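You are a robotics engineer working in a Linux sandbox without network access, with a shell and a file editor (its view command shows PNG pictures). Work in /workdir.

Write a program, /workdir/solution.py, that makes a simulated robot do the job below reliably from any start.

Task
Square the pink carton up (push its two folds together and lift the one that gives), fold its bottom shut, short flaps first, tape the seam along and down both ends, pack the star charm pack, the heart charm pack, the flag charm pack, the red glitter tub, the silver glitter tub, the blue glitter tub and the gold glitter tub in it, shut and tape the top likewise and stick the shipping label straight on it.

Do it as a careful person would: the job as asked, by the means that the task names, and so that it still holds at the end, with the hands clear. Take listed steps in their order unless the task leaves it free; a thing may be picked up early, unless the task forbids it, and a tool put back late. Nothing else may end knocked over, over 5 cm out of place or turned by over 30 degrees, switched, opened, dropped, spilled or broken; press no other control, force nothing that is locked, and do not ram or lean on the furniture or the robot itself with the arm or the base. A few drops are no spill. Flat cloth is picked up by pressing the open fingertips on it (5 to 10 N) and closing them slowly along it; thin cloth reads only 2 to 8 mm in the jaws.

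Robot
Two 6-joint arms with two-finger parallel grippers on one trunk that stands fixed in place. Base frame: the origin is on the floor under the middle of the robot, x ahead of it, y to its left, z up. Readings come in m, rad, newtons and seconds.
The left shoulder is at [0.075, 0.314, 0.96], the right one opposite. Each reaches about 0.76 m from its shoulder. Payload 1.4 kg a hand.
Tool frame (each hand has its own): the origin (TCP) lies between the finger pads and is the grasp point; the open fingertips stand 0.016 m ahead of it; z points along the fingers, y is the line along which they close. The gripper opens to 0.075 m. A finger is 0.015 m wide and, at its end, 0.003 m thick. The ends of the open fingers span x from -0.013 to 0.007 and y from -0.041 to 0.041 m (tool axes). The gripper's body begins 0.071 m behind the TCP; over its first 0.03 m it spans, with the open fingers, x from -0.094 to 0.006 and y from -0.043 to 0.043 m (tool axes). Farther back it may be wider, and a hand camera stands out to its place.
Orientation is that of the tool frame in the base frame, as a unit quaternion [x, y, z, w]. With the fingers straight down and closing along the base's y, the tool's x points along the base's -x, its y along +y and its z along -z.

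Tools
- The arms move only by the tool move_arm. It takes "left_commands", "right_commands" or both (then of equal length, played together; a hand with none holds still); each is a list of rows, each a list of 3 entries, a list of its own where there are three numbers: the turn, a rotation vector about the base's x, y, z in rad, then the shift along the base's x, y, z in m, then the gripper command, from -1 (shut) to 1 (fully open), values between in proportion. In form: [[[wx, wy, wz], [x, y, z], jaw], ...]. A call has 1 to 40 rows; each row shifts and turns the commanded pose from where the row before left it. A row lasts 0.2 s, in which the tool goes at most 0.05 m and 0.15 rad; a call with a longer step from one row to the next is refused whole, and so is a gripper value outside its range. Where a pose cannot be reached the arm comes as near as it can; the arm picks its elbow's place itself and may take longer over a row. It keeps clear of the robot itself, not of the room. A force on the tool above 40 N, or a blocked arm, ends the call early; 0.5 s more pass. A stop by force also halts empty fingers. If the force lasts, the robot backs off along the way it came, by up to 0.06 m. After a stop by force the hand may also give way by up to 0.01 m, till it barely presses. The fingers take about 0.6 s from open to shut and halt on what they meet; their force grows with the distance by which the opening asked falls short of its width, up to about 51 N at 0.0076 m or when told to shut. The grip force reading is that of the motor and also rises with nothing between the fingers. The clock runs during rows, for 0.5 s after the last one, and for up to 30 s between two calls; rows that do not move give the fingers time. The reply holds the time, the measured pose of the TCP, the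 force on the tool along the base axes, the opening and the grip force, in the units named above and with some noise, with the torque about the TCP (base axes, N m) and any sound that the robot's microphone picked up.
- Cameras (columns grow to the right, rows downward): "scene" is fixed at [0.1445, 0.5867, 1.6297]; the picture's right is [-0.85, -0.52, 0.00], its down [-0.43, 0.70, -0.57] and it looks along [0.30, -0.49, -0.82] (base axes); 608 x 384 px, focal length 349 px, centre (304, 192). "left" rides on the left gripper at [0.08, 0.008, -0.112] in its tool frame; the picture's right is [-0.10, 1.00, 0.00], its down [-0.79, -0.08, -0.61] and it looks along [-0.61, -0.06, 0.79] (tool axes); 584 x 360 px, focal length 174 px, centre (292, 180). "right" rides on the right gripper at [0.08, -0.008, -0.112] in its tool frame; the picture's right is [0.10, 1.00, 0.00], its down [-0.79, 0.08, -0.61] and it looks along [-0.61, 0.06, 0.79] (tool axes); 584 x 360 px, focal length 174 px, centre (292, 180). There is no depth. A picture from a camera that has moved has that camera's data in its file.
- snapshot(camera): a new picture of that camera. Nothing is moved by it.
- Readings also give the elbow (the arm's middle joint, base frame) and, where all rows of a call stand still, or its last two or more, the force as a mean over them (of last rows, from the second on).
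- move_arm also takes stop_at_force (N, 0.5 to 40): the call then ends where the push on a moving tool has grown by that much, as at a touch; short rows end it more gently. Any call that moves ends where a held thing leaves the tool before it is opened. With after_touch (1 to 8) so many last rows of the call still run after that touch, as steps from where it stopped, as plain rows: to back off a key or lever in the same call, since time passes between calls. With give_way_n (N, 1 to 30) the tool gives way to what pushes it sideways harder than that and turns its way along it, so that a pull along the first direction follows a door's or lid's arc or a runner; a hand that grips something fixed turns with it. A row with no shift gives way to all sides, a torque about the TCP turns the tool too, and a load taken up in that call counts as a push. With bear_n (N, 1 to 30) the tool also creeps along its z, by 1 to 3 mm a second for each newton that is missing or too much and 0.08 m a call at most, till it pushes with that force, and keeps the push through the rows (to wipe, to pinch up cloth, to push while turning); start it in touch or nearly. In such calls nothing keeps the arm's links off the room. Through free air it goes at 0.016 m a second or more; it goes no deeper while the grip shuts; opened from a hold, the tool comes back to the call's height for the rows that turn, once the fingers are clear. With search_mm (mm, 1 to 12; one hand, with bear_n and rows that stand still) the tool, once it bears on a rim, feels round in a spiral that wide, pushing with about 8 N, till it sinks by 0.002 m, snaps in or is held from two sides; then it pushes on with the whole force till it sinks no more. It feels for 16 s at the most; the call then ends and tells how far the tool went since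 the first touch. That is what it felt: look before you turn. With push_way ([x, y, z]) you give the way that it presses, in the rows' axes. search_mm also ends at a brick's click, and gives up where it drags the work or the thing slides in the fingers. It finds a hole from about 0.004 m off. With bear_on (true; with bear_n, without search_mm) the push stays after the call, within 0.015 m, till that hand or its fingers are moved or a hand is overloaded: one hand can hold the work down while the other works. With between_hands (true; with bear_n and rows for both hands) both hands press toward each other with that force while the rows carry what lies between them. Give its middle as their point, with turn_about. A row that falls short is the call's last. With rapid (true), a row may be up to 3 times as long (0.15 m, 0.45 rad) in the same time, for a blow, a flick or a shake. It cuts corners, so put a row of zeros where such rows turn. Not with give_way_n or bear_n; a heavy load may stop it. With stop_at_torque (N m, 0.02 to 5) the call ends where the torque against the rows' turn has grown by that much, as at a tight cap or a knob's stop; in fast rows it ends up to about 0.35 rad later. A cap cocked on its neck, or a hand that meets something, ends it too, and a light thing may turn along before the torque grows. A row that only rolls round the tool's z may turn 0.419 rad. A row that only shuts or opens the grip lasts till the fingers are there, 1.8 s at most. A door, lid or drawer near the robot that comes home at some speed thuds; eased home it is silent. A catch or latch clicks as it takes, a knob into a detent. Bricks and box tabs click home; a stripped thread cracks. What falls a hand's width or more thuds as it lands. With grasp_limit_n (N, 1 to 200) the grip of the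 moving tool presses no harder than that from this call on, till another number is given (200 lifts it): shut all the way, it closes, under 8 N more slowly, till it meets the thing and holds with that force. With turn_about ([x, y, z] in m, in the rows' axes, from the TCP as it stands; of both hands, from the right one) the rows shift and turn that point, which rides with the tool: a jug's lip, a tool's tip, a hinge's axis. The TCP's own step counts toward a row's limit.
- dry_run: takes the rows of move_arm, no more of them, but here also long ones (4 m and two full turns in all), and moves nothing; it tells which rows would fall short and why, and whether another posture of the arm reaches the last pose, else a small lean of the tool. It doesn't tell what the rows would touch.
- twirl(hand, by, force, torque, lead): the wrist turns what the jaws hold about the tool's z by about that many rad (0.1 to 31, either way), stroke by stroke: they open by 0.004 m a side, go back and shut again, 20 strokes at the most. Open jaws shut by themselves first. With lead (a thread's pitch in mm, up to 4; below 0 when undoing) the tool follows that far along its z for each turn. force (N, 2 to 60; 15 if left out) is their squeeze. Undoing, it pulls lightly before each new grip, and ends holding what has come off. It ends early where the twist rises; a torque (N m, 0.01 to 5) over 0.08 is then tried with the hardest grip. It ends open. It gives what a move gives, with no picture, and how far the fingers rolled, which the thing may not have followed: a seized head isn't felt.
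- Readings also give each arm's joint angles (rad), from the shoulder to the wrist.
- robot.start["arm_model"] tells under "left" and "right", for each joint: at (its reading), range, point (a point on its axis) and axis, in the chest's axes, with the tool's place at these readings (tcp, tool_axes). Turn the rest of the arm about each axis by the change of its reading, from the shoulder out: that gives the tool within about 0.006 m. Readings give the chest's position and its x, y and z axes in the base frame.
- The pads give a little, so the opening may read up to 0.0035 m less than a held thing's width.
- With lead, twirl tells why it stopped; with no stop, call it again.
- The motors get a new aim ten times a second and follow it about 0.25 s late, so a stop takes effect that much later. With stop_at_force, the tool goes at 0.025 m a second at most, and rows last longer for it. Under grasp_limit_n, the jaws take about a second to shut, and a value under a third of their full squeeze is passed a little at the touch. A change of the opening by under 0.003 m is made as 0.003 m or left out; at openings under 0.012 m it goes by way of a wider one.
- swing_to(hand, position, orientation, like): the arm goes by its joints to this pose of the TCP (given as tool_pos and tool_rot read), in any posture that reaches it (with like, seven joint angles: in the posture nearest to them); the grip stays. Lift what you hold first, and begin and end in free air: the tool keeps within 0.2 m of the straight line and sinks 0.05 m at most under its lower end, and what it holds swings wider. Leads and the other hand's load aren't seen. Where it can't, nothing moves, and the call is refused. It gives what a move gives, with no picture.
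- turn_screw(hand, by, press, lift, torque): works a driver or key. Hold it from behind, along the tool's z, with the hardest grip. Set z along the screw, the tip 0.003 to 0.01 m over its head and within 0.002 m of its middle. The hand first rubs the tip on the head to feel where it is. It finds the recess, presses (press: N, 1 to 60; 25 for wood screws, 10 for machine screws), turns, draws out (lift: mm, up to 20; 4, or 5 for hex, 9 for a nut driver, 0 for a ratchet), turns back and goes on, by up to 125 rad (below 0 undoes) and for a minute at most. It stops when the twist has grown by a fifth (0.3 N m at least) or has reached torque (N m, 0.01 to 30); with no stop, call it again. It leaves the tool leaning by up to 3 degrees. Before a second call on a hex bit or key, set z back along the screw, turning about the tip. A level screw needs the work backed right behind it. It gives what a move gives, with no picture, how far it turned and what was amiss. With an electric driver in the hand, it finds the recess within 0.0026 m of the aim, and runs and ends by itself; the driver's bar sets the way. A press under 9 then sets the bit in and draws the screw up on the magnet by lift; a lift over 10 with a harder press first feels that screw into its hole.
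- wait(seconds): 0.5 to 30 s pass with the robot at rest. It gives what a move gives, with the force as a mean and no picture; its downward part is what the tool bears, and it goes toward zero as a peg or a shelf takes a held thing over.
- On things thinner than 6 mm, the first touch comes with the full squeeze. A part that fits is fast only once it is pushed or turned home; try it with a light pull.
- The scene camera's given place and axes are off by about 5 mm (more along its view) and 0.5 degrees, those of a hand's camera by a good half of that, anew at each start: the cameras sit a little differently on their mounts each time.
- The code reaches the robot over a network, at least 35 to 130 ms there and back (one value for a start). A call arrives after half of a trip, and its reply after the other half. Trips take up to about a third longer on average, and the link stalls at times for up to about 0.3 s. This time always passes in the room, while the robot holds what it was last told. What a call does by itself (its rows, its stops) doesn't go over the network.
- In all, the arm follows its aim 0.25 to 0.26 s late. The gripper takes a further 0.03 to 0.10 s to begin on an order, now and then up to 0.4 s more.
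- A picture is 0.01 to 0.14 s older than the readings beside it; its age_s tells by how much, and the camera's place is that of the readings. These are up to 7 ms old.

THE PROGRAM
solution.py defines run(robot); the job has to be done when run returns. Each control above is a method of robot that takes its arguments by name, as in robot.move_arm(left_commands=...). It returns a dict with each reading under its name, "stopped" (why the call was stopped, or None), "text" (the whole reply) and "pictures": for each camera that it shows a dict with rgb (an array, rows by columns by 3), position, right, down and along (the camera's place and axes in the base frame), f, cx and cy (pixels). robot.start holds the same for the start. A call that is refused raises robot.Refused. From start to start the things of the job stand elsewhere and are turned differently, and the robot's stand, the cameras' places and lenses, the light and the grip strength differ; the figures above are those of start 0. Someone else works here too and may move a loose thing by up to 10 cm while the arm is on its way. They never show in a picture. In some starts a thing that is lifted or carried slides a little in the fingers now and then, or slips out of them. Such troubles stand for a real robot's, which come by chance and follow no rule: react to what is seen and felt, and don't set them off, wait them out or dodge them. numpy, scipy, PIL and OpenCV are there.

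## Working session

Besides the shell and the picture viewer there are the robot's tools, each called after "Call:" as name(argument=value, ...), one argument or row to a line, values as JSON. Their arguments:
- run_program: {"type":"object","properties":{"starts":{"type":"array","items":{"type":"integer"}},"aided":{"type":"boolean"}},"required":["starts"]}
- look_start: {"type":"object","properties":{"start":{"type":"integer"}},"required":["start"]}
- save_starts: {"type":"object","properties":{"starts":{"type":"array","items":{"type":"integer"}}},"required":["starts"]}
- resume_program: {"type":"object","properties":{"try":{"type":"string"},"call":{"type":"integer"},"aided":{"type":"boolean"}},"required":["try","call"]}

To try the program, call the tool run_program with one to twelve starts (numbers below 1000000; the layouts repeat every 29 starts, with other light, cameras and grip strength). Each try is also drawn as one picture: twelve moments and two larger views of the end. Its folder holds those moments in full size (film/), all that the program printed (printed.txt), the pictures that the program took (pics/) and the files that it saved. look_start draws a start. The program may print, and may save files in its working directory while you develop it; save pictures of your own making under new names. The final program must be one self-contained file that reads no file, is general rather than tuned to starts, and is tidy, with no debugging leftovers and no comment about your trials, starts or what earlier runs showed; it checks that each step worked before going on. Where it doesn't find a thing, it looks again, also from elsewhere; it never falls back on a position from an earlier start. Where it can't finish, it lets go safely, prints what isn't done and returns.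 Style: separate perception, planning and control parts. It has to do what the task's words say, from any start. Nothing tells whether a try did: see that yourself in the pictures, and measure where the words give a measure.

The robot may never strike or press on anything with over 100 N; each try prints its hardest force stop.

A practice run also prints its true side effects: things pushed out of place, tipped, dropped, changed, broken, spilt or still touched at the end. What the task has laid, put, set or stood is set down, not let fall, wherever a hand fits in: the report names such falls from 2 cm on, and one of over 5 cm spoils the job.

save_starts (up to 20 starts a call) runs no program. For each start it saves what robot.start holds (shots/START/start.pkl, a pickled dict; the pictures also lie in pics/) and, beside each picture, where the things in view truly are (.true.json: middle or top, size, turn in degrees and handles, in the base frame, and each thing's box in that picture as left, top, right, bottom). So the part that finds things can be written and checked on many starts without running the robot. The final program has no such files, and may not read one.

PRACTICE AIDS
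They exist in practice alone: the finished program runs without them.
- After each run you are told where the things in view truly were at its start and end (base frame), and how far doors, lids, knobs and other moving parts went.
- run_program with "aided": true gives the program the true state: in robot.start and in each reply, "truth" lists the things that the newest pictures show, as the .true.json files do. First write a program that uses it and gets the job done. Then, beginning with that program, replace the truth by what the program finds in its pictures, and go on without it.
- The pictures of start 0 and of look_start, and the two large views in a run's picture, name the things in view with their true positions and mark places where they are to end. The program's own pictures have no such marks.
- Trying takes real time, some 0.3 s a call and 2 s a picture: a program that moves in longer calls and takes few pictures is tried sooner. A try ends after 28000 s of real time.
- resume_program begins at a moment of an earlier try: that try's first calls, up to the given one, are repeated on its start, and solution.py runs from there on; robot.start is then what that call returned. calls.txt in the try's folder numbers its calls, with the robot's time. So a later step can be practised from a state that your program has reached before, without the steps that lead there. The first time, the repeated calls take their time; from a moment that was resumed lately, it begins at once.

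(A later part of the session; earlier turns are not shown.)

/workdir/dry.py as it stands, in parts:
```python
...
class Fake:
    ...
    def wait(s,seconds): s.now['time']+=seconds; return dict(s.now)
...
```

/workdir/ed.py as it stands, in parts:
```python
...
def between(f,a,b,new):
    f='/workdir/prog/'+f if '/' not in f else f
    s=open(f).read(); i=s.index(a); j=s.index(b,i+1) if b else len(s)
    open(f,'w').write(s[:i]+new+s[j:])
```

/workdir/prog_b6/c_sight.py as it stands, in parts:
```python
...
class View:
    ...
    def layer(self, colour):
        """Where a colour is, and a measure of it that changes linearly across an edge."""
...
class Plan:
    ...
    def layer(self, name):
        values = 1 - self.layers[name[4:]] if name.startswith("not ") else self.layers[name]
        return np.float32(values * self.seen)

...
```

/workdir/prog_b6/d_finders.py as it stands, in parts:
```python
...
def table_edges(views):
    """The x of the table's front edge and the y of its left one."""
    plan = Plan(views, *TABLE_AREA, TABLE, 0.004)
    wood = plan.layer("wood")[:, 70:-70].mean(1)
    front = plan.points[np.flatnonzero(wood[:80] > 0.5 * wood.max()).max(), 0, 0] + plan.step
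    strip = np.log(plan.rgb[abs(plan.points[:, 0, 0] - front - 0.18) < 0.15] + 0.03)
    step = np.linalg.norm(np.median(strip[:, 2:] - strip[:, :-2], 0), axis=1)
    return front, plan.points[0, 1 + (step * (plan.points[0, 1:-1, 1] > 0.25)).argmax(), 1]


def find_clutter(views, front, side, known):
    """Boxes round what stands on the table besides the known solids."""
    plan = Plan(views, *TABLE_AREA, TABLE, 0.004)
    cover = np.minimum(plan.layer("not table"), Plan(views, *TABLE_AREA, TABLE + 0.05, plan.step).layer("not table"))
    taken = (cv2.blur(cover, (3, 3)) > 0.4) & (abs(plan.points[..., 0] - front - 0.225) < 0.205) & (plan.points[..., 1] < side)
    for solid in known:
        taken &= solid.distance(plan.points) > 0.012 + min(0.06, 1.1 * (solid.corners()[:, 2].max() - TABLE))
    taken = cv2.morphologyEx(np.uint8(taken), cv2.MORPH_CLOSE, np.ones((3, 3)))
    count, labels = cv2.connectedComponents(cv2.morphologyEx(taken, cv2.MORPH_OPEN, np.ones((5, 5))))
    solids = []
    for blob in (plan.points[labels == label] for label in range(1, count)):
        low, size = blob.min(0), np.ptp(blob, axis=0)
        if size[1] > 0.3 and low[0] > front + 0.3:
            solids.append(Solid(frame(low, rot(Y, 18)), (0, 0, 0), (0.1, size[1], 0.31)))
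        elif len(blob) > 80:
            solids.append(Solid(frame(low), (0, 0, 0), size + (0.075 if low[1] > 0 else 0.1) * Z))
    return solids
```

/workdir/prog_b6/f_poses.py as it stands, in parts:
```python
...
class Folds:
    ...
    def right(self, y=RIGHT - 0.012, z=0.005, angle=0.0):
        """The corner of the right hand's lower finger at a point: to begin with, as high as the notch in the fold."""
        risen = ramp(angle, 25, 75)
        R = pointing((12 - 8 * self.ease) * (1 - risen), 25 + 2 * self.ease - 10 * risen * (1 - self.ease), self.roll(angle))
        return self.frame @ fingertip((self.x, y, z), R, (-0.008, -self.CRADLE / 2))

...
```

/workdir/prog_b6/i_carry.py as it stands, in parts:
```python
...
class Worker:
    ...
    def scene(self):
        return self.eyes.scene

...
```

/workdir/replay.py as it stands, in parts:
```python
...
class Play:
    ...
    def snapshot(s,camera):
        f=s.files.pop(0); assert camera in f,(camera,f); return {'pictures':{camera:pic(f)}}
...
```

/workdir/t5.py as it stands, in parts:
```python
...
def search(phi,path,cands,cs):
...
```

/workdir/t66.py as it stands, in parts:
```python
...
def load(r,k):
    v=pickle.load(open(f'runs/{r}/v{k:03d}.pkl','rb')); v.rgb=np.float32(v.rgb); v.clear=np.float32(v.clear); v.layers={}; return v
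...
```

View /workdir/v/a.png

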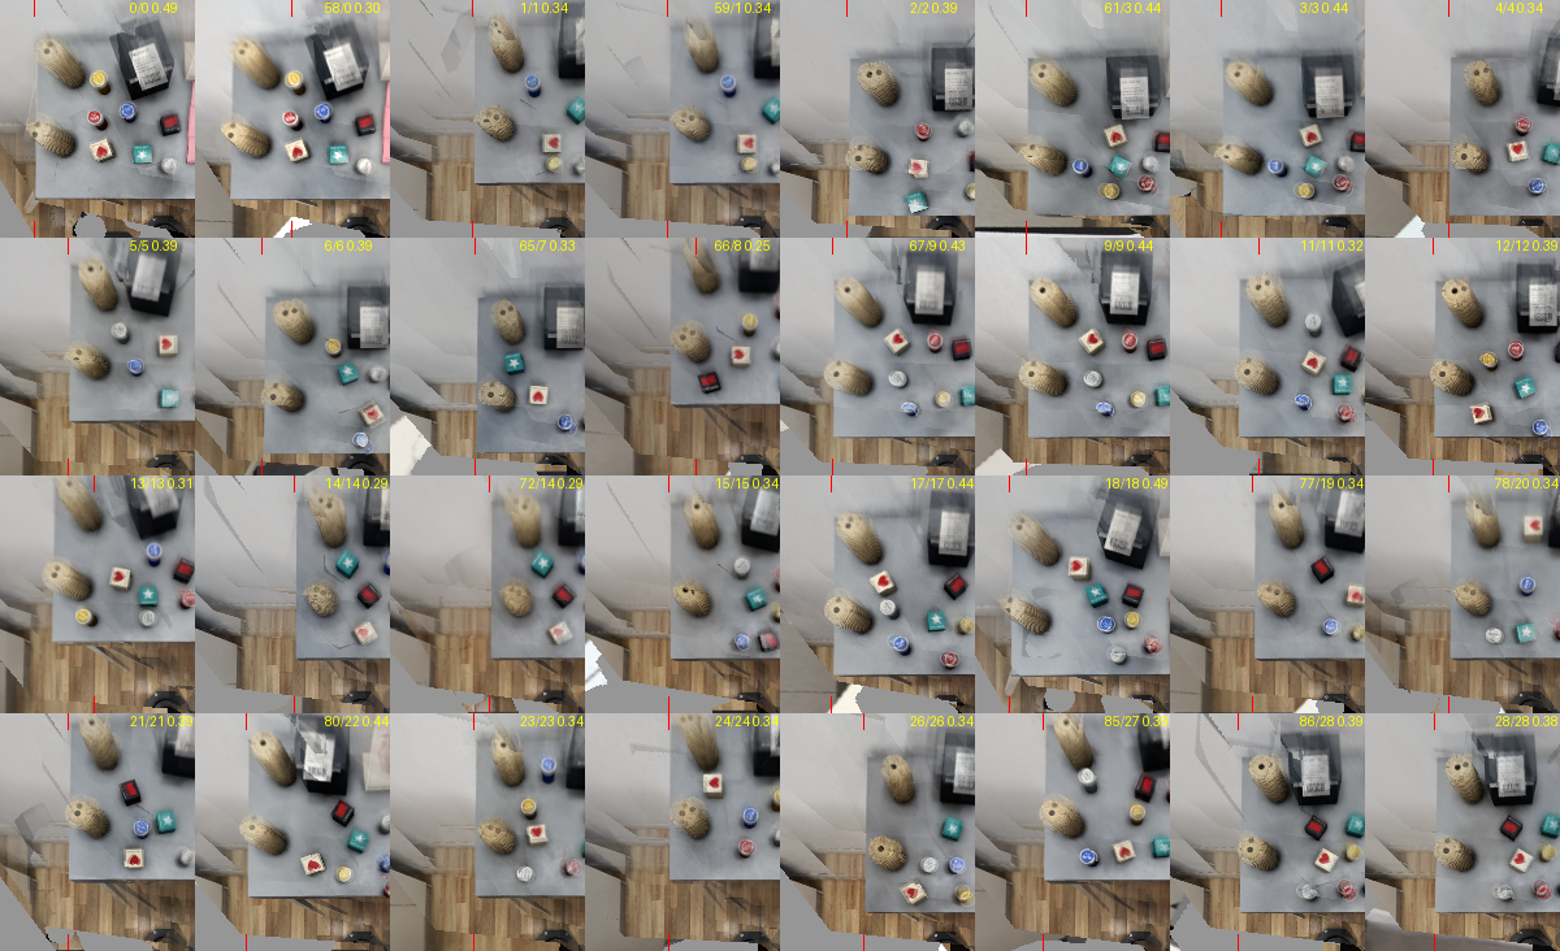

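```bash
cd /workdir; cat > t71.py <<'E'
import glob,pickle,numpy as np,cv2
for f in sorted(glob.glob('/tmp/plan_*.pkl'),key=lambda f:int(f[10:-4])%29):
    n=int(f[10:-4]); P,rgb,seen,L,(front,side)=pickle.load(open(f,'rb'))
    o=[]
    for name,sg in (('wood',1),('table',-1)):
        prof=(L[name]*seen)[abs(P[:,0,0]-front-0.02)<0.013].mean(0)
        resp=np.convolve(sg*prof,np.repeat([1,-1],10)/10,'same')*(abs(P[0,:,1]-0.39)<0.17)
        k=resp.argmax(); far=abs(np.arange(len(resp))-k)>10
        o.append(f'{name} {P[0,k,1]:.3f} {resp[k]:.2f}/{resp[far].max():.2f}')
    print(n,n%29,f'{front:.3f} {side:.3f}',*o)
E
python3 t71.py
```

```text
0 0 0.286 0.490 wood 0.506 0.81/0.05 table 0.494 1.00/0.00
58 0 0.286 0.298 wood 0.490 0.22/0.00 table 0.494 0.99/0.00
1 1 0.334 0.342 wood 0.346 0.89/0.00 table 0.342 1.00/0.00
59 1 0.334 0.342 wood 0.346 0.87/0.00 table 0.342 1.00/0.00
2 2 0.238 0.390 wood 0.394 0.52/0.36 table 0.390 1.00/0.00
61 3 0.238 0.438 wood 0.442 0.63/0.00 table 0.438 0.93/0.04
3 3 0.238 0.438 wood 0.442 0.90/0.11 table 0.438 1.00/0.00
4 4 0.238 0.338 wood 0.346 0.85/0.16 table 0.342 1.00/0.00
5 5 0.334 0.386 wood 0.390 0.99/0.00 table 0.386 0.97/0.00
6 6 0.238 0.390 wood 0.530 0.68/0.68 table 0.390 1.00/0.00
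65 7 0.238 0.334 wood 0.338 0.49/0.32 table 0.334 1.00/0.14
66 8 0.378 0.254 wood 0.342 0.91/0.08 table 0.338 0.97/0.01
67 9 0.286 0.434 wood 0.442 0.67/0.00 table 0.438 0.99/0.00
9 9 0.286 0.438 wood 0.442 0.94/0.00 table 0.438 1.00/0.00
11 11 0.286 0.322 wood 0.390 0.65/0.04 table 0.390 1.00/0.00
12 12 0.286 0.386 wood 0.390 0.99/0.00 table 0.386 0.99/0.00
13 13 0.378 0.306 wood 0.442 0.92/0.01 table 0.442 0.83/0.00
14 14 0.334 0.290 wood 0.294 0.98/0.00 table 0.290 1.00/0.00
72 14 0.338 0.290 wood 0.294 1.00/0.00 table 0.290 1.00/0.00
15 15 0.330 0.338 wood 0.342 1.00/0.00 table 0.338 1.00/0.00
17 17 0.286 0.438 wood 0.430 0.51/0.00 table 0.434 0.96/0.00
18 18 0.286 0.490 wood 0.494 0.53/-0.00 table 0.490 1.00/0.00
77 19 0.334 0.342 wood 0.342 0.99/0.00 table 0.342 1.00/0.00
78 20 0.334 0.338 wood 0.342 1.00/0.00 table 0.338 1.00/0.00
21 21 0.374 0.386 wood 0.390 0.91/0.62 table 0.390 0.91/0.04
80 22 0.334 0.438 wood 0.442 0.91/0.00 table 0.438 1.00/0.00
23 23 0.334 0.338 wood 0.342 1.00/0.00 table 0.338 1.00/0.00
24 24 0.378 0.338 wood 0.342 0.94/0.01 table 0.342 0.88/0.07
26 26 0.286 0.338 wood 0.342 1.00/0.00 table 0.338 1.00/0.00
85 27 0.378 0.386 wood 0.390 0.97/0.03 table 0.390 0.98/0.08
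86 28 0.286 0.386 wood 0.390 0.91/0.06 table 0.386 1.00/0.00
28 28 0.286 0.382 wood 0.386 0.89/0.07 table 0.386 1.00/0.00
```

```bash
cd /workdir; python3 - <<'E'
from ed import *
between('prog/d_finders.py','    strip = np.log(plan.rgb[abs(plan.points[:, 0, 0] - front - 0.18)','\n\ndef find_clutter','''    strip = plan.layer("table")[abs(plan.points[:, 0, 0] - front - 0.02) < 0.013].mean(0)
    falling = np.convolve(strip, np.repeat([-1, 1], 10), "same") * (abs(plan.points[0, :, 1] - 0.39) < 0.17)
    return front, plan.points[0, falling.argmax(), 1]
''')
E
sed -n 258,272p prog/d_finders.py; cat runs/065_start61/printed.txt | cut -c1-400; wc -l runs/065_start61/calls.txt; tail -32 runs/065_start61/calls.txt | cut -c1-150; cat runs/065_start77/printed.txt | cut -c1-300; wc -l runs/065_start77/calls.txt
```

```text
TABLE_AREA = (0.17, -0.95), (0.9, 0.6)


def table_edges(views):
    """The x of the table's front edge and the y of its left one."""
    plan = Plan(views, *TABLE_AREA, TABLE, 0.004)
    wood = plan.layer("wood")[:, 70:-70].mean(1)
    front = plan.points[np.flatnonzero(wood[:80] > 0.5 * wood.max()).max(), 0, 0] + plan.step
    strip = plan.layer("table")[abs(plan.points[:, 0, 0] - front - 0.02) < 0.013].mean(0)
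    falling = np.convolve(strip, np.repeat([-1, 1], 10), "same") * (abs(plan.points[0, :, 1] - 0.39) < 0.17)
    return front, plan.points[0, falling.argmax(), 1]


def find_clutter(views, front, side, known):
    """Boxes round what stands on the table besides the known solids."""
Trying again to tape the bottom: the arm was stopped: stopped in row 3 (right hand): the force on the tool passed its limit at 43 N (the readings are from after the stop); the commanded pose is now the measured one.
Trying again to tape the bottom: the arm was stopped: stopped in row 3 (right hand): the force on the tool passed its limit at 50 N (the readings are from after the stop); the commanded pose is now the measured one.
Trying again to tape the bottom: the arm was stopped: stopped in row 3 (right hand): the force on the tool passed its limit at 50 N (the readings are from after the stop); the commanded pose is now the measured one.
Giving up: the arm was stopped: stopped in row 3 (right hand): the force on the tool passed its limit at 49 N (the readings are from after the stop); the commanded pose is now the measured one. Not done: tape the bottom; lay the carton on its side; stand it upright; open its top wide; pack 1 of the goods; pack 2 of the goods; pack 3 of the goods; pack 4 of the goods; pack 5 of the goods; pack 6 of
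While withdrawing: the arm was stopped: stopped in row 3 (right hand): the force on the tool passed its limit at 47 N (the readings are from after the stop); the commanded pose is now the measured one.
While withdrawing: the arm was stopped: stopped in row 3 (right hand): the force on the tool passed its limit at 50 N (the readings are from after the stop); the commanded pose is now the measured one.
While withdrawing: the arm was stopped: stopped in row 3 (right hand): the force on the tool passed its limit at 48 N (the readings are from after the stop); the commanded pose is now the measured one.
While withdrawing: the arm was stopped: stopped in row 3 (right hand): the force on the tool passed its limit at 47 N (the readings are from after the stop); the commanded pose is now the measured one.
275 runs/065_start61/calls.txt
244 332.3 s move_arm
245 333.6 s move_arm
246 336.2 s move_arm
247 337.8 s move_arm
248 338.6 s swing_to
249 339.7 s move_arm
250 340.9 s move_arm
251 343.5 s move_arm
252 345.1 s move_arm
253 345.9 s swing_to
254 347.0 s move_arm
255 348.2 s move_arm
256 350.9 s move_arm
257 352.5 s move_arm
258 353.3 s swing_to
259 354.3 s move_arm
260 355.6 s move_arm
261 358.2 s move_arm
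262 359.9 s move_arm
263 360.7 s swing_to
264 361.7 s move_arm
265 362.9 s move_arm
266 365.6 s move_arm
267 367.3 s move_arm
268 368.1 s swing_to
269 369.1 s move_arm
270 370.4 s move_arm
271 373.1 s move_arm
272 374.7 s move_arm
273 375.5 s swing_to
274 376.5 s move_arm
275 377.8 s move_arm
Trying again to stick the label on: the arm was stopped: stopped in row 2 (left hand): the force on the tool passed its limit at 40 N (the readings are from after the stop); the commanded pose is now the measured one.
Trying again to stick the label on: the arm was stopped: stopped in row 17 (left hand): the force on the tool passed its limit at 40 N (the readings are from after the stop); the commanded pose is now the measured one.
Trying again to stick the label on: the label can't be reached.
Giving up: the label can't be reached. Not done: stick the label on; smooth the label down; put the gun back.
791 runs/065_start77/calls.txt
```

```bash
cd /workdir; sed -n 200,232p runs/065_start61/calls.txt | tr '\n' ';'; echo; ls runs/065_start61/pics | grep png | tail -8 | tr '\n' ' '; echo; sed -n 745,791p runs/065_start77/calls.txt | tr '\n' ';'; echo; ls runs/065_start77/pics | grep png | tail -14 | tr '\n' ' '; sed -n '/^class Sticker/,$p' prog/f_poses.py; cat prog/l_tape.py
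```

```text
200 283.0 s move_arm;201 284.4 s move_arm;202 285.8 s move_arm;203 286.6 s move_arm;204 287.8 s move_arm;205 289.0 s move_arm;206 291.3 s move_arm;207 291.4 s snapshot;208 291.5 s snapshot;209 291.6 s snapshot;210 294.7 s move_arm;211 295.5 s move_arm;212 296.3 s move_arm;213 297.1 s move_arm;214 298.4 s move_arm;215 299.2 s move_arm;216 300.0 s move_arm;217 300.8 s move_arm;218 301.6 s move_arm;219 302.5 s move_arm;220 303.3 s move_arm;221 304.1 s move_arm;222 304.9 s move_arm;223 305.7 s move_arm;224 306.5 s move_arm;225 308.6 s move_arm;226 311.5 s move_arm;227 311.6 s snapshot;228 311.7 s snapshot;229 311.8 s snapshot;230 313.0 s move_arm;231 316.2 s move_arm;232 316.3 s snapshot;
210_right.png 237_scene.png 238_left.png 239_right.png 258_scene.png 259_left.png 260_right.png 263_right.png 
745 1096.6 s snapshot;746 1096.7 s snapshot;747 1096.9 s snapshot;748 1100.9 s move_arm;749 1101.0 s snapshot;750 1101.2 s snapshot;751 1101.3 s snapshot;752 1102.4 s move_arm;753 1104.7 s move_arm;754 1104.8 s snapshot;755 1105.2 s snapshot;756 1107.7 s move_arm;757 1107.9 s snapshot;758 1109.6 s move_arm;759 1109.7 s snapshot;760 1111.2 s move_arm;761 1111.4 s snapshot;762 1114.4 s move_arm;763 1119.0 s move_arm;764 1120.7 s move_arm;765 1124.6 s move_arm;766 1125.4 s swing_to;767 1126.3 s swing_to;768 1126.4 s snapshot;769 1126.6 s snapshot;770 1126.7 s snapshot;771 1130.6 s move_arm;772 1130.8 s snapshot;773 1130.9 s snapshot;774 1131.0 s snapshot;775 1132.4 s move_arm;776 1134.5 s move_arm;777 1134.6 s snapshot;778 1136.5 s move_arm;779 1140.6 s move_arm;780 1140.7 s snapshot;781 1140.8 s snapshot;782 1141.0 s snapshot;783 1144.9 s move_arm;784 1145.0 s snapshot;785 1145.1 s snapshot;786 1145.2 s snapshot;787 1146.4 s move_arm;788 1148.5 s move_arm;789 1148.6 s snapshot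;790 1150.5 s move_arm;791 1154.6 s move_arm;
812_scene.png 813_left.png 814_right.png 816_scene.png 817_left.png 818_right.png 821_left.png 824_scene.png 825_left.png 826_right.png 828_scene.png 829_left.png 830_right.png 833_left.png class Sticker:
    """The label in the left fingers, which pinch its free end, askew if the carton or the reach asks for that.

    Poses are given in the frame of the label as it lies on the feeder, or as it is to lie beside the carton's seam.
    """

    OPENING = 0.046

    def __init__(self, scene):
        self.feeder = upright(scene.label.place, wrap(scene.label.yaw, 180), TABLE + LABEL.height)
        solids = [solid for solid in scene.solids() if solid.distance(self.feeder[:3, 3]) > 0.01]
        self.merit = -np.inf
        for askew, dip in itertools.product((-15, -30, -45, -60), (16, 22, 28)):
            T = self.feeder @ self.pinch(dip, askew=askew)
            value = merit("left", [T, backed(T, 0.04)], solids, self.OPENING)
            if value > self.merit + 0.05:
                self.merit, self.askew, self.dip = value, askew, dip

    @staticmethod
    def place(carton):
        return carton.frame() @ frame((-0.005, 0.037, BOARD / 2))

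    def pinch(self, dip, forward=0.0, up=0.0, askew=None):
        R = rot(Y, dip) @ pointing(self.askew if askew is None else askew, 90, 0, 90)
        return fingertip((forward - 0.034, 0, up), R)

    def peeling(self):
        return [self.feeder @ self.pinch(*at) for at in ((self.dip + 6, 0.001, 0.018), (32, 0.006, 0.045), (32, 0.006, 0.085))]

    def laying(self, carton):
        """From above the carton down to where the far part of the label lies on it."""
        return [self.place(carton) @ self.pinch(*at) for at in ((28, 0.009, 0.085), (28, 0.009, 0.045), (24, 0.004, 0.022), (22, 0.001, 0.009))]

    @classmethod
    def pinning(cls, carton, height=0.0):
        """The right hand's shut fingertips on the label's far half."""
        def pose(pitch, height):
            return cls.place(carton) @ touching(vec(0.018, 0, height), Z, pointing(70, pitch))

        return pose(least_pitch("right", lambda pitch: pose(pitch, 0.09), 22), height)

    @classmethod
    def stroking(cls, carton, along, height=0.0):
        """The left hand's fingertips side by side on the label."""
        def pose(pitch, along, height):
            return cls.place(carton) @ fingertip((along, 0, height), pointing(0, pitch), (0.007, 0))

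        return pose(least_pitch("left", lambda pitch: pose(pitch, 0.04, 0.03), 37), along, height)

    @staticmethod
    def anchoring(carton, height=0.0):
        """The right hand's shut fingertips on the other flap, where they keep the carton from being dragged along."""
        return carton.frame() @ touching(vec(0.0, -0.045, BOARD / 2 + height), Z, pointing(15, 15, 32))
from k_turn import *

# ---------------------------------------------------------------------------------------------------------------------
# Control: taping
# ---------------------------------------------------------------------------------------------------------------------


class Taper(Worker):
    """Tapes the seam of the end that is up: the right hand rolls the gun, the left one holds the carton.

    The tape is heard to rip as it unrolls, and to snap where a strip ends. `whole` is set once one is laid in a piece.
    """

    FORCE, FIRM, EASED = 5.5, 7.5, 4.8

    def __init__(self, rig, eyes, gunner, folder, turner):
        super().__init__(rig, eyes)
        self.gunner, self.folder, self.turner = gunner, folder, turner
        self.seam, self.stops, self.whole = None, 0, False

    def tool(self, station, out=0.0):
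        return self.seam.gun(station, out) @ self.gunner.held

    def gun(self):
        return self.rig.pose("right") @ inv(self.gunner.held)

    def go_on(self, motion):
        """Repeats a motion that is stopped, a few times in all, as the tape ties the gun to the carton till it is cut."""
        while True:
            try:
                return motion()
            except Trouble:
                self.stops += 1
                if self.stops > 3 or not self.gunner.holds():
                    raise

    def glide(self, station, out):
        self.go_on(lambda: self.rig.track({"right": self.tool(station, out)}, speed=0.05))

    def press(self, station, force, out=0.0):
        self.go_on(lambda: self.rig.move({"right": (self.tool(station, out), -force * self.seam.normal(station))}, speed=0.05))

    def roll(self, stations, force=FORCE, gain=0.0):
        """Leads the roller through stations with an even force. It can be steered only where it rolls along the top."""
        for station in stations:
            self.press(station, force)
            self.seam.feel(station, self.gun())
            self.rig.hands["right"].aim = self.tool(station)
            self.rig.correct("right", gain=gain)

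    def prepare(self):
        """Takes the gun to the far end of the carton, and shuts the flaps."""
        scene, gunner = self.scene, self.gunner
        if not scene.on_bench() or not Seam(scene.carton).within_reach():
            self.turner.swivel(SLANT - 2)
        self.go({"left": vantage("left", scene.carton, scene.solids())})
        gunner.take_for_taping(scene.working_room())
        self.go({"right": Seam(scene.carton).gun(Seam.READY) @ gunner.held})
        gunner.gauge()
        self.eyes.carton(scene.carton, ["left"], lean=2)
        self.folder.hold_shut()
        self.seam, self.stops = Seam(scene.carton), 0

    def start(self):
        """Presses the tape's end on the far wall and rolls up it, harder each time till the tape has taken."""
        rig = self.rig
        rig.track({"right": [self.tool(Seam.READY), self.tool(Seam.START, 0.015)]}, speed=0.1)
        rig.move({"left": -14 * Z})
        for force in (self.FORCE, 7, 8.5):
            self.glide(Seam.START, 0.006)
            self.roll([Seam.START] * 2, force)
            self.roll(Seam.RISE[:1], force)
            rig.heard = ""
            self.roll(Seam.RISE[1:], force)
            if "rip" in rig.heard and "snap" not in rig.heard:
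                return
            self.glide(Seam.RISE[-1], 0.012)
        raise Trouble("the tape doesn't take")

    def mount_edge(self):
        """Rolls over the far edge. The tape's pull may lift that edge till the roller hooks on it; it is then led higher."""
        for station in Seam.CREST:
            self.press(station, (self.FORCE + self.FIRM) / 2)
        for out in (0.002, 0.008, 0.014, 0.02):
            self.press(Seam.ONSET[0], self.FIRM)
            if self.seam.behind(Seam.ONSET[0], self.gun()) < 0.021:
                return
            self.press(Seam.HOP, 0.25 * self.FORCE, out)
        raise Trouble("the roller doesn't get onto the top")

    def steady(self):
        """Takes the left fingers off the flaps, which the tape now holds, and bears down beside the tape's way."""
        rig, carton = self.rig, self.scene.carton
        rig.relax("left")
        first, *rest = crossing(carton)
        rig.move({"left": [first, SHUT, *rest]}, speed=0.12)
        rig.correct("left")
        rig.move({"left": [steadying(carton, 0.002), (steadying(carton), -18 * Z)]}, speed=0.05)
        rig.correct("left", gain=0.5)

    def round_edge(self):
        """Draws the roller clear of the near edge, off which the soft wrist would snap, and presses it on just below."""
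        def below(margin):
            return self.seam.miss(Seam.UNDER, self.gun())[2] < margin

        self.press(Seam.BRINK, 0.25 * self.FORCE)
        for out in (0.01, 0.016, 0.022):
            self.glide(Seam.BEYOND, out)
            self.glide(Seam.UNDER, out)
            if below(0.007):
                self.glide(Seam.UNDER, 0.004)
                self.roll([Seam.UNDER], self.EASED)
                if below(0.009):
                    return
            self.rig.relax("right")
        raise Trouble("the roller doesn't get round the edge")

    def lay_strip(self):
        self.prepare()
        rig = self.rig
        self.start()
        self.mount_edge()
        self.roll(Seam.ONSET, self.FIRM, gain=0.5)
        expect(self.seam.behind(Seam.ONSET[-1], self.gun()) < 0.025, "the roller is stuck")
        self.go_on(self.steady)
        self.roll(Seam.RUN[:-1], self.FIRM, gain=0.5)
        self.roll(Seam.RUN[-1:], gain=0.5)
        self.round_edge()
        self.roll(Seam.FALL[:1], self.EASED)
        torn, rig.heard = "snap" in rig.heard, ""
        for last in Seam.FALL[1:] + Seam.CUT:
            self.roll([last], self.EASED)
            if "snap" in rig.heard:
                break
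        rig.relax()
        rig.move({"right": self.tool(last, 0.02)}, speed=0.06)
        above = shifted(self.tool(last, 0.03), 0.09 * Z)
        rig.move({"left": steadying(self.scene.carton, 0.05), "right": [above, shifted(above, vec(0, -0.13, 0.02))]}, speed=0.15)
        expect("snap" in rig.heard, "the tape was not cut")
        expect(not torn, "the tape tore on the way")
        self.whole = True

    def tape(self):
        if not self.whole:
            self.lay_strip()
            self.gunner.put(self.gunner.berth)
        self.rig.travel({"right": past_far_end(self.scene.carton, self.scene.solids())}, self.scene.solids())
        far = self.eyes.view("right")
        carton = self.eyes.carton(self.scene.carton, lean=2)
        self.whole = False
        expect(min(tape_cover([far, *self.eyes.latest], carton)) > 0.55, "the tape doesn't lie along the seam and down both walls")
```

```bash
cd /workdir; sed -n 230,246p runs/065_start61/calls.txt | tr '\n' ';'; echo; sed -n 690,746p runs/065_start77/calls.txt | tr '\n' ';'; cat > solution.py <<'E'
import numpy as np
def show(tag,r):
    print(tag,r['time'],{k:r[k] for k in r if k.startswith(('right','left')) and k.split('_',1)[1] in('tool_pos','tool_rot','contact_force','width')},r.get('stopped'))
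def run(robot):
    show('start',robot.start)
    for c in ('scene','right','left'):
        r=robot.snapshot(camera=c)
        print(c,[t for t in r.get('truth',[]) if 'gun' in t['name'] or 'label' in t['name']])
    show('wait',robot.wait(seconds=0.5))
E
```

```text
230 313.0 s move_arm;231 316.2 s move_arm;232 316.3 s snapshot;233 317.4 s move_arm;234 318.4 s move_arm;235 319.2 s move_arm;236 320.8 s move_arm;237 321.8 s move_arm;238 323.8 s move_arm;239 324.8 s move_arm;240 326.0 s move_arm;241 328.6 s move_arm;242 330.5 s move_arm;243 331.3 s swing_to;244 332.3 s move_arm;245 333.6 s move_arm;246 336.2 s move_arm;
690 1013.9 s move_arm;691 1014.7 s move_arm;692 1015.5 s move_arm;693 1016.7 s move_arm;694 1017.6 s move_arm;695 1018.8 s move_arm;696 1019.9 s move_arm;697 1020.9 s move_arm;698 1021.9 s move_arm;699 1023.1 s move_arm;700 1024.6 s move_arm;701 1025.4 s move_arm;702 1026.8 s move_arm;703 1029.5 s move_arm;704 1031.3 s move_arm;705 1033.8 s move_arm;706 1036.0 s move_arm;707 1038.0 s move_arm;708 1039.5 s move_arm;709 1040.5 s move_arm;710 1041.5 s move_arm;711 1042.5 s move_arm;712 1043.4 s move_arm;713 1044.4 s move_arm;714 1045.5 s move_arm;715 1046.8 s move_arm;716 1048.2 s move_arm;717 1049.2 s move_arm;718 1051.7 s move_arm;719 1059.3 s move_arm;720 1060.3 s move_arm;721 1061.6 s move_arm;722 1062.8 s move_arm;723 1064.2 s move_arm;724 1065.4 s move_arm;725 1065.6 s snapshot;726 1073.6 s move_arm;727 1073.7 s snapshot;728 1075.8 s move_arm;729 1075.9 s snapshot;730 1076.0 s snapshot;731 1076.2 s snapshot;732 1077.4 s move_arm;733 1079.6 s move_arm;734 1079.8 s snapshot;735 1083.9 s move_arm;736 1084.7 s move_arm;737 1085.7 s move_arm;738 1086.9 s move_arm;739 1087.7 s move_arm;740 1088.8 s move_arm;741 1090.5 s move_arm;742 1094.8 s move_arm;743 1095.7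 s swing_to;744 1096.5 s swing_to;745 1096.6 s snapshot;746 1096.7 s snapshot;
```

Call:
resume_program(
  try="065_start61",
  call=239,
  aided=true,
)

```text
start 61: the program crashed; ended at 325 s after 0 calls; force stops 0; side effects: parcel gun is still touched; picture: runs/067_start61/film.png
truly, at the start (base frame, m): pink carton middle [0.437, -0.142, 0.742], turned -91.0 degrees; star charm pack middle [0.386, 0.156, 0.753], turned 154.0 degrees; pink carton inside top [0.392, -0.141, 0.818], turned -91.0 degrees; heart charm pack middle [0.475, 0.167, 0.753], turned 110.0 degrees; flag charm pack middle [0.457, 0.022, 0.753], turned -96.0 degrees; red glitter tub middle [0.328, 0.073, 0.758], turned 121.0 degrees; silver glitter tub middle [0.393, 0.069, 0.758], turned -94.0 degrees; blue glitter tub middle [0.375, 0.259, 0.758], turned 176.0 degrees; gold glitter tub middle [0.306, 0.175, 0.758], turned -124.0 degrees; shipping label middle [0.554, 0.112, 0.815], turned -88.0 degrees; pink carton left bottom flap middle [0.353, -0.105, 0.748], turned to 0.0 degrees (shut 90.0, open 0.0); pink carton front bottom flap middle [0.348, -0.14, 0.742], turned to 0.0 degrees (shut 90.0, open 0.0); ball of twine middle [0.4, 0.35, 0.775], turned 40.0 degrees; pink carton left wall middle [0.438, -0.107, 0.748], turned to 2.0 degrees (shut 90.0, open 0.0); pink carton back bottom flap middle [0.345, -0.29, 0.751], turned to 0.0 degrees (shut 90.0, open 0.0); pink carton left top flap middle [0.523, -0.109, 0.748], turned to 0.0 degrees (shut 90.0, open 0.0)
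truly, at the end (base frame, m): pink carton middle [0.504, -0.091, 0.866], turned 140.0 degrees; star charm pack middle [0.386, 0.156, 0.753], turned 154.0 degrees; pink carton inside top [0.455, -0.15, 0.911], turned 140.0 degrees; heart charm pack middle [0.475, 0.167, 0.753], turned 110.0 degrees; flag charm pack middle [0.303, 0.315, 0.753], turned -94.0 degrees; red glitter tub middle [0.465, 0.261, 0.758], turned 167.0 degrees; silver glitter tub middle [0.541, 0.233, 0.758], turned -125.0 degrees; blue glitter tub middle [0.375, 0.259, 0.758], turned 176.0 degrees; gold glitter tub middle [0.306, 0.175, 0.758], turned -124.0 degrees; shipping label middle [0.554, 0.112, 0.815], turned -88.0 degrees; blue tape gun middle [0.467, -0.541, 0.769], turned 34.0 degrees; pink carton front bottom flap middle [0.485, -0.114, 0.941], turned to 51.6 degrees (shut 90.0, open 0.0); pink carton back bottom flap middle [0.42, -0.187, 0.945], turned to 43.7 degrees (shut 90.0, open 0.0); tape dispenser middle [0.59, -0.73, 0.776], turned 15.0 degrees; pink carton left bottom flap middle [0.511, -0.196, 0.915], turned to 88.0 degrees (shut 90.0, open 0.0); pink carton back wall middle [0.404, -0.207, 0.866], turned to 91.3 degrees (shut 90.0, open 0.0)
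truly, parts that move: pink carton left bottom flap turns from 90 (shut) to 0 (open) degrees: 0 at the start, 0 to 130.5 on the way, 88 at the end; pink carton front bottom flap turns from 90 (shut) to 0 (open) degrees: 0 at the start, -7.8 to 90.3 on the way, 51.6 at the end; pink carton left wall turns from 90 (shut) to 0 (open) degrees: 2 at the start, 2 to 135 on the way, 87.4 at the end; pink carton back bottom flap turns from 90 (shut) to 0 (open) degrees: 0 at the start, -37.1 to 89.2 on the way, 43.7 at the end; pink carton left top flap turns from 90 (shut) to 0 (open) degrees: 0 at the start, 0 to 1.3 on the way, 0.3 at the end; pink carton right bottom flap turns from 90 (shut) to 0 (open) degrees: -0 at the start, -0 to 135 on the way, 87.5 at the end; pink carton right wall turns from 90 (shut) to 0 (open) degrees: 2 at the start, 2 to 135 on the way, 88.7 at the end; pink carton back wall turns from 90 (shut) to 0 (open) degrees: 178 at the start, 45 to 178 on the way, 91.3 at the end
Traceback (most recent call last):
  File "solution.py", line 5, in run
    show('start',robot.start)
    ~~~~^^^^^^^^^^^^^^^^^^^^^
  File "solution.py", line 3, in show
    print(tag,r['time'],{k:r[k] for k in r if k.startswith(('right','left')) and k.split('_',1)[1] in('tool_pos','tool_rot','contact_force','width')},r.get('stopped'))
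                                                                                 ~~~~~~~~~~~~~~^^^
IndexError: list index out of range
```

```bash
cd /workdir; cat > solution.py <<'E'
def show(tag,r):
    print(tag,r['time'],{k:r[k] for k in r if k.endswith(('tool_pos','tool_rot','contact_force','width','ft_torque','joint angles'))},r.get('stopped'))
def run(robot):
    show('start',robot.start)
    for c in ('scene','right','left'):
        r=robot.snapshot(camera=c)
        print(c,[t for t in r.get('truth',[]) if 'gun' in t['name'] or 'label' in t['name']])
    show('wait',robot.wait(seconds=0.5))
E
```

```text
(no output)
```

Call:
resume_program(
  try="065_start61",
  call=239,
  aided=true,
)

```text
start 61: the program ran to its end; ended at 326 s after 4 calls; force stops 0; side effects: parcel gun is still touched; picture: runs/068_start61/film.png
truly, at the start (base frame, m): pink carton middle [0.437, -0.142, 0.742], turned -91.0 degrees; star charm pack middle [0.386, 0.156, 0.753], turned 154.0 degrees; pink carton inside top [0.392, -0.141, 0.818], turned -91.0 degrees; heart charm pack middle [0.475, 0.167, 0.753], turned 110.0 degrees; flag charm pack middle [0.457, 0.022, 0.753], turned -96.0 degrees; red glitter tub middle [0.328, 0.073, 0.758], turned 121.0 degrees; silver glitter tub middle [0.393, 0.069, 0.758], turned -94.0 degrees; blue glitter tub middle [0.375, 0.259, 0.758], turned 176.0 degrees; gold glitter tub middle [0.306, 0.175, 0.758], turned -124.0 degrees; shipping label middle [0.554, 0.112, 0.815], turned -88.0 degrees; pink carton left bottom flap middle [0.353, -0.105, 0.748], turned to 0.0 degrees (shut 90.0, open 0.0); pink carton front bottom flap middle [0.348, -0.14, 0.742], turned to 0.0 degrees (shut 90.0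, open 0.0); ball of twine middle [0.4, 0.35, 0.775], turned 40.0 degrees; pink carton left wall middle [0.438, -0.107, 0.748], turned to 2.0 degrees (shut 90.0, open 0.0); pink carton back bottom flap middle [0.345, -0.29, 0.751], turned to 0.0 degrees (shut 90.0, open 0.0); pink carton left top flap middle [0.523, -0.109, 0.748], turned to 0.0 degrees (shut 90.0, open 0.0)
truly, at the end (base frame, m): pink carton middle [0.504, -0.091, 0.866], turned 140.0 degrees; star charm pack middle [0.386, 0.156, 0.753], turned 154.0 degrees; flag charm pack middle [0.303, 0.315, 0.753], turned -94.0 degrees; red glitter tub middle [0.465, 0.261, 0.758], turned 167.0 degrees; silver glitter tub middle [0.541, 0.233, 0.758], turned -125.0 degrees; blue glitter tub middle [0.375, 0.259, 0.758], turned 176.0 degrees; gold glitter tub middle [0.306, 0.175, 0.758], turned -124.0 degrees; blue tape gun middle [0.467, -0.541, 0.769], turned 34.0 degrees; pen pot middle [0.39, -0.745, 0.789], turned 0.0 degrees; pink carton right bottom flap middle [0.397, -0.102, 0.915], turned to 87.5 degrees (shut 90.0, open 0.0); pink carton front bottom flap middle [0.485, -0.114, 0.941], turned to 51.6 degrees (shut 90.0, open 0.0); pink carton back bottom flap middle [0.42, -0.187, 0.945], turned to 43.7 degrees (shut 90.0, open 0.0); pink carton right wall middle [0.368, -0.078, 0.866], turned to 88.7 degrees (shut 90.0, open 0.0); tape dispenser middle [0.59, -0.73, 0.776], turned 15.0 degrees; pink carton left bottom flap middle [0.511, -0.196, 0.915], turned to 88.0 degrees (shut 90.0, open 0.0); pink carton back wall middle [0.404, -0.207, 0.866], turned to 91.3 degrees (shut 90.0, open 0.0)
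truly, parts that move: pink carton left bottom flap turns from 90 (shut) to 0 (open) degrees: 0 at the start, 0 to 88 on the way, 88 at the end; pink carton front bottom flap turns from 90 (shut) to 0 (open) degrees: 0 at the start, 0 to 51.6 on the way, 51.6 at the end; pink carton left wall turns from 90 (shut) to 0 (open) degrees: 2 at the start, 2 to 2 on the way, 2 at the end; pink carton back bottom flap turns from 90 (shut) to 0 (open) degrees: 0 at the start, 0 to 43.7 on the way, 43.7 at the end; pink carton left top flap turns from 90 (shut) to 0 (open) degrees: 0 at the start, 0 to 0 on the way, 0 at the end; pink carton right bottom flap turns from 90 (shut) to 0 (open) degrees: 87.5 at the start, 87.5 to 87.5 on the way, 87.5 at the end; pink carton right wall turns from 90 (shut) to 0 (open) degrees: 88.7 at the start, 88.7 to 88.7 on the way, 88.7 at the end; pink carton back wall turns from 90 (shut) to 0 (open) degrees: 91.3 at the start, 91.3 to 91.3 on the way, 91.3 at the end
start 324.8 {'left_tool_pos': [0.3837, -0.0207, 1.0706], 'left_tool_rot': [0.469, 0.826, -0.17, 0.262], 'left_contact_force': [-0.4, -0.3, 0.1], 'left_ft_torque': [0.03, 0.0, 0.02], 'left_width': 0.0, 'left_joint angles': [0.726, 0.379, 0.0, 1.084, 1.075, 1.356, -0.241], 'right_tool_pos': [0.435, -0.5669, 0.7889], 'right_tool_rot': [-0.264, 0.957, 0.068, 0.102], 'right_contact_force': [1.5, 0.3, 26.8], 'right_ft_torque': [0.08, -0.17, -0.05], 'right_width': 0.0216, 'right_joint angles': [-0.621, 0.942, 0.0, 1.194, 0.983, 1.326, -1.155]} None
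scene [{'name': 'blue tape gun', 'centre': [0.467, -0.541, 0.769], 'size': [0.307, 0.125, 0.058], 'yaw': 34.0, 'tilt': 0, 'foot_top_z': [0.74, 0.798], 'handles': [[0.398, -0.607, 0.769]]}]
right [{'name': 'blue tape gun', 'centre': [0.467, -0.541, 0.769], 'size': [0.307, 0.125, 0.058], 'yaw': 34.0, 'tilt': 0, 'foot_top_z': [0.74, 0.798], 'handles': [[0.398, -0.607, 0.769]]}]
left [{'name': 'blue tape gun', 'centre': [0.467, -0.541, 0.769], 'size': [0.307, 0.125, 0.058], 'yaw': 34.0, 'tilt': 0, 'foot_top_z': [0.74, 0.798], 'handles': [[0.398, -0.607, 0.769]]}]
wait 326.2 {'left_tool_pos': [0.3837, -0.0207, 1.0706], 'left_tool_rot': [0.469, 0.826, -0.17, 0.262], 'left_contact_force': [0.3, -0.4, -0.3], 'left_ft_torque': [-0.02, -0.02, 0.0], 'left_width': 0.0, 'left_joint angles': [0.726, 0.379, 0.0, 1.084, 1.075, 1.356, -0.241], 'right_tool_pos': [0.4351, -0.5671, 0.7888], 'right_tool_rot': [-0.264, 0.957, 0.068, 0.102], 'right_contact_force': [0.5, -0.2, 29.0], 'right_ft_torque': [0.03, -0.17, -0.06], 'right_width': 0.0216, 'right_joint angles': [-0.621, 0.942, 0.0, 1.194, 0.983, 1.326, -1.157]} None
```

```bash
cd /workdir; ls runs/068_start61/pics; ls runs/065_start61/pics | grep -E "2[3-6]" | grep png | tr '\n' ' '; python3 - <<'E'
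from PIL import Image
import glob
a=sorted(glob.glob('/workdir/runs/068_start61/pics/*right.png'))[-1]; b='/workdir/runs/065_start61/pics/263_right.png'
s=sorted(glob.glob('/workdir/runs/068_start61/pics/*scene.png'))[-1]
im=Image.new('RGB',(1168,744)); im.paste(Image.open(a),(0,0)); im.paste(Image.open(b),(584,0)); im.paste(Image.open(s).crop((380,0,608,144)).resize((608,384)),(0,360)); im.save('/workdir/v/a.png')
E
```

```text
276_scene.json
276_scene.png
277_right.json
277_right.png
278_left.json
278_left.png
024_left.png 237_scene.png 238_left.png 239_right.png 258_scene.png 259_left.png 260_right.png 263_right.png 
```

View /workdir/v/a.png

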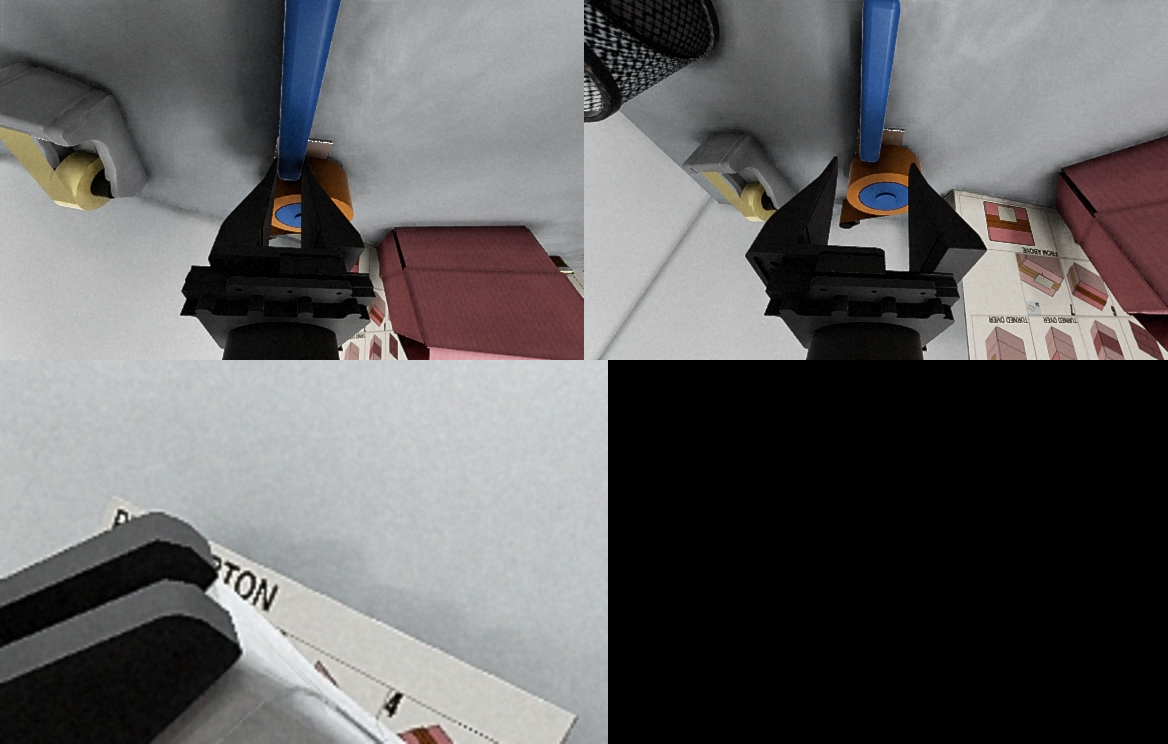

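```bash
cd /workdir; grep -h " lower:" runs/064_*/printed.txt runs/063_*/printed.txt | python3 -c "
import sys,re,collections,numpy as np
D=collections.defaultdict(list)
for l in sys.stdin:
    m=re.search(r'lower:(\d+) r\((.*?)\) e\((.*?)\) F\((.*?)\)',l)
    if m: D[m[1]].append([int(m[3].split(',')[2]),int(m[4].split(',')[2])])
for k,v in D.items(): v=np.array(v); print(k,len(v),'lag',np.percentile(v[:,0],[0,5,50,95,100]),'F',np.percentile(v[:,1],[0,5,50,95,100]))
"; grep -h " descend:" runs/064_*/printed.txt | python3 -c "
import sys,re,collections,numpy as np
D=collections.defaultdict(list)
for l in sys.stdin:
    m=re.search(r'descend:(\d+) .\((.*?)\) e\((.*?)\) F\((.*?)\)',l)
    if m: D[m[1]].append([int(m[3].split(',')[2]),int(m[4].split(',')[2])])
for k,v in D.items(): v=np.array(v); print(k,len(v),'lag',np.percentile(v[:,0],[0,5,50,95,100]),'F',np.percentile(v[:,1],[0,5,50,95,100]))
"; grep -h " peel:" runs/064_*/printed.txt | cut -c1-90 | head -40
```

```text
259 71 lag [-6.  -3.   0.   4.5 27. ] F [-4.  -3.  -2.  -0.5 16. ]
261 71 lag [-3. -1.  1.  5. 21.] F [-1. -1.  2.  7. 27.]
264 71 lag [-2.  -1.5  1.   4.   9. ] F [-4.  -2.   2.   5.5 13. ]
25 400 lag [-7. -3.  1.  4. 10.] F [-1.  0.  2.  2.  4.]
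27 400 lag [-6. -2.  0.  3. 13.] F [-2.    0.95  2.    3.   13.  ]
31 400 lag [-5. -2.  1.  4. 10.] F [-2.  1.  2. 10. 30.]
[1176] peel:28 l(500,93,834) e(1,0,3) F(-2,2,3) w46 | C(502,-92,792) y-41 t90 btf=90 bw=90
[1177] peel:29 l(508,87,831) e(0,0,2) F(-3,1,3) w46 | C(502,-92,792) y-41 t90 btf=90 bw=90
[1178] peel:30 l(522,76,823) e(0,-2,1) F(-2,1,2) w46 | C(502,-92,792) y-41 t90 btf=90 bw=9
[1179] peel:31 l(522,77,820) e(0,-1,-1) F(-2,1,3) w46 | C(502,-92,792) y-41 t90 btf=90 bw=
[1181] peel:32 l(524,77,825) e(2,-1,3) F(-2,2,3) w0 | C(502,-92,792) y-41 t90 L(575,70,822
[1185] peel:33 l(528,77,904) e(0,-1,-4) F(0,0,-4) w0 | C(502,-92,792) y-41 t90 L(569,70,87
[1108] peel:28 l(516,43,833) e(0,0,5) F(-3,2,4) w46 | C(497,-98,792) y-41 t90 btf=90 bw=91
[1109] peel:29 l(526,36,829) e(1,0,3) F(-3,2,2) w46 | C(497,-98,792) y-41 t90 btf=90 bw=91
[1111] peel:30 l(538,25,822) e(1,0,2) F(-2,1,2) w46 | C(497,-98,792) y-41 t90 btf=90 bw=91
[1112] peel:31 l(537,24,817) e(0,-1,-3) F(-3,2,3) w46 | C(497,-98,792) y-41 t90 btf=90 bw=
[1114] peel:32 l(538,24,823) e(1,-2,3) F(-4,2,3) w0 | C(497,-98,792) y-41 t90 L(590,10,821
[1117] peel:33 l(544,24,901) e(0,0,-6) F(0,0,-3) w0 | C(497,-98,792) y-41 t90 L(584,12,873
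[1134] peel:28 l(607,165,839) e(2,1,5) F(-3,1,1) w46 | C(553,-96,792) y-41 t90 btf=90 bw=9
[1135] peel:29 l(615,160,832) e(0,0,2) F(-4,1,3) w46 | C(553,-96,792) y-41 t90 btf=90 bw=9
[1137] peel:30 l(630,149,823) e(1,-3,0) F(-5,1,2) w46 | C(553,-96,792) y-41 t90 btf=90 bw=
[1138] peel:31 l(629,150,822) e(0,-2,-1) F(-1,0,4) w46 | C(553,-96,792) y-41 t90 btf=90 bw
[1139] peel:32 l(632,150,827) e(3,-2,5) F(-1,1,4) w0 | C(553,-96,792) y-41 t90 L(686,136,8
[1142] peel:33 l(635,151,902) e(-1,0,-6) F(1,0,-4) w0 | C(553,-96,792) y-41 t90 L(678,138,
[1159] peel:28 l(593,129,828) e(0,0,3) F(-3,1,3) w46 | C(556,-91,792) y-40 t90 btf=90 bw=9
[1160] peel:29 l(604,126,827) e(1,-1,3) F(-2,2,3) w46 | C(556,-91,792) y-40 t90 btf=90 bw=
[1161] peel:30 l(619,122,819) e(-1,0,0) F(-3,1,3) w46 | C(556,-91,792) y-40 t90 btf=90 bw=
[1162] peel:31 l(620,122,819) e(0,0,0) F(-4,1,2) w46 | C(556,-91,792) y-40 t90 btf=90 bw=9
[1164] peel:32 l(621,121,822) e(1,-2,2) F(-2,1,1) w0 | C(556,-91,792) y-40 t90 L(674,120,8
[1168] peel:33 l(626,122,903) e(-2,0,-5) F(-1,0,-3) w0 | C(556,-91,792) y-40 t90 L(667,122
[1270] peel:28 l(557,27,826) e(-1,1,4) F(-2,2,2) w46 | C(506,-97,792) y-40 t90 btf=90 bw=9
[1271] peel:29 l(566,18,825) e(0,0,4) F(-3,2,3) w46 | C(506,-97,792) y-40 t90 btf=90 bw=92
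[1272] peel:30 l(580,4,821) e(-1,-3,3) F(-4,2,3) w46 | C(506,-97,792) y-40 t90 btf=90 bw=9
[1273] peel:31 l(580,6,816) e(0,-1,-2) F(-3,1,3) w46 | C(506,-97,792) y-40 t90 btf=90 bw=9
[1275] peel:32 l(581,6,820) e(1,-1,2) F(-3,2,4) w0 | C(506,-97,792) y-40 t90 L(628,11,820)
[1278] peel:33 l(587,9,899) e(1,-1,-6) F(0,-1,-4) w0 | C(506,-97,792) y-40 t90 L(625,11,87
[1206] peel:28 l(610,93,826) e(0,1,1) F(-4,1,3) w46 | C(553,-97,792) y-41 t90 btf=90 bw=90
[1207] peel:29 l(621,84,831) e(1,-1,7) F(-4,1,3) w46 | C(553,-97,792) y-41 t90 btf=90 bw=9
[1209] peel:30 l(635,76,820) e(0,-1,0) F(-2,2,3) w46 | C(553,-97,792) y-41 t90 btf=90 bw=9
[1210] peel:31 l(635,76,818) e(0,-1,-2) F(-4,2,3) w46 | C(553,-97,792) y-41 t90 btf=90 bw=
[1212] peel:32 l(636,76,819) e(1,-1,-1) F(-3,1,3) w0 | C(553,-97,792) y-41 t90 L(691,58,81
[1215] peel:33 l(641,76,903) e(-1,2,-6) F(0,0,-3) w0 | C(553,-97,792) y-41 t90 L(684,60,87
[1240] peel:28 l(603,90,831) e(0,-2,6) F(-4,2,2) w46 | C(557,-99,792) y-41 t90 btf=90 bw=9
[1241] peel:29 l(612,90,826) e(-1,2,2) F(-3,1,2) w46 | C(557,-99,792) y-41 t90 btf=90 bw=9
[1243] peel:30 l(630,81,821) e(1,-1,1) F(-4,2,2) w46 | C(557,-99,792) y-41 t90 btf=90 bw=9
[1244] peel:31 l(630,84,818) e(1,2,-1) F(1,-1,1) w46 | C(557,-99,792) y-41 t90 btf=90 bw=9
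```

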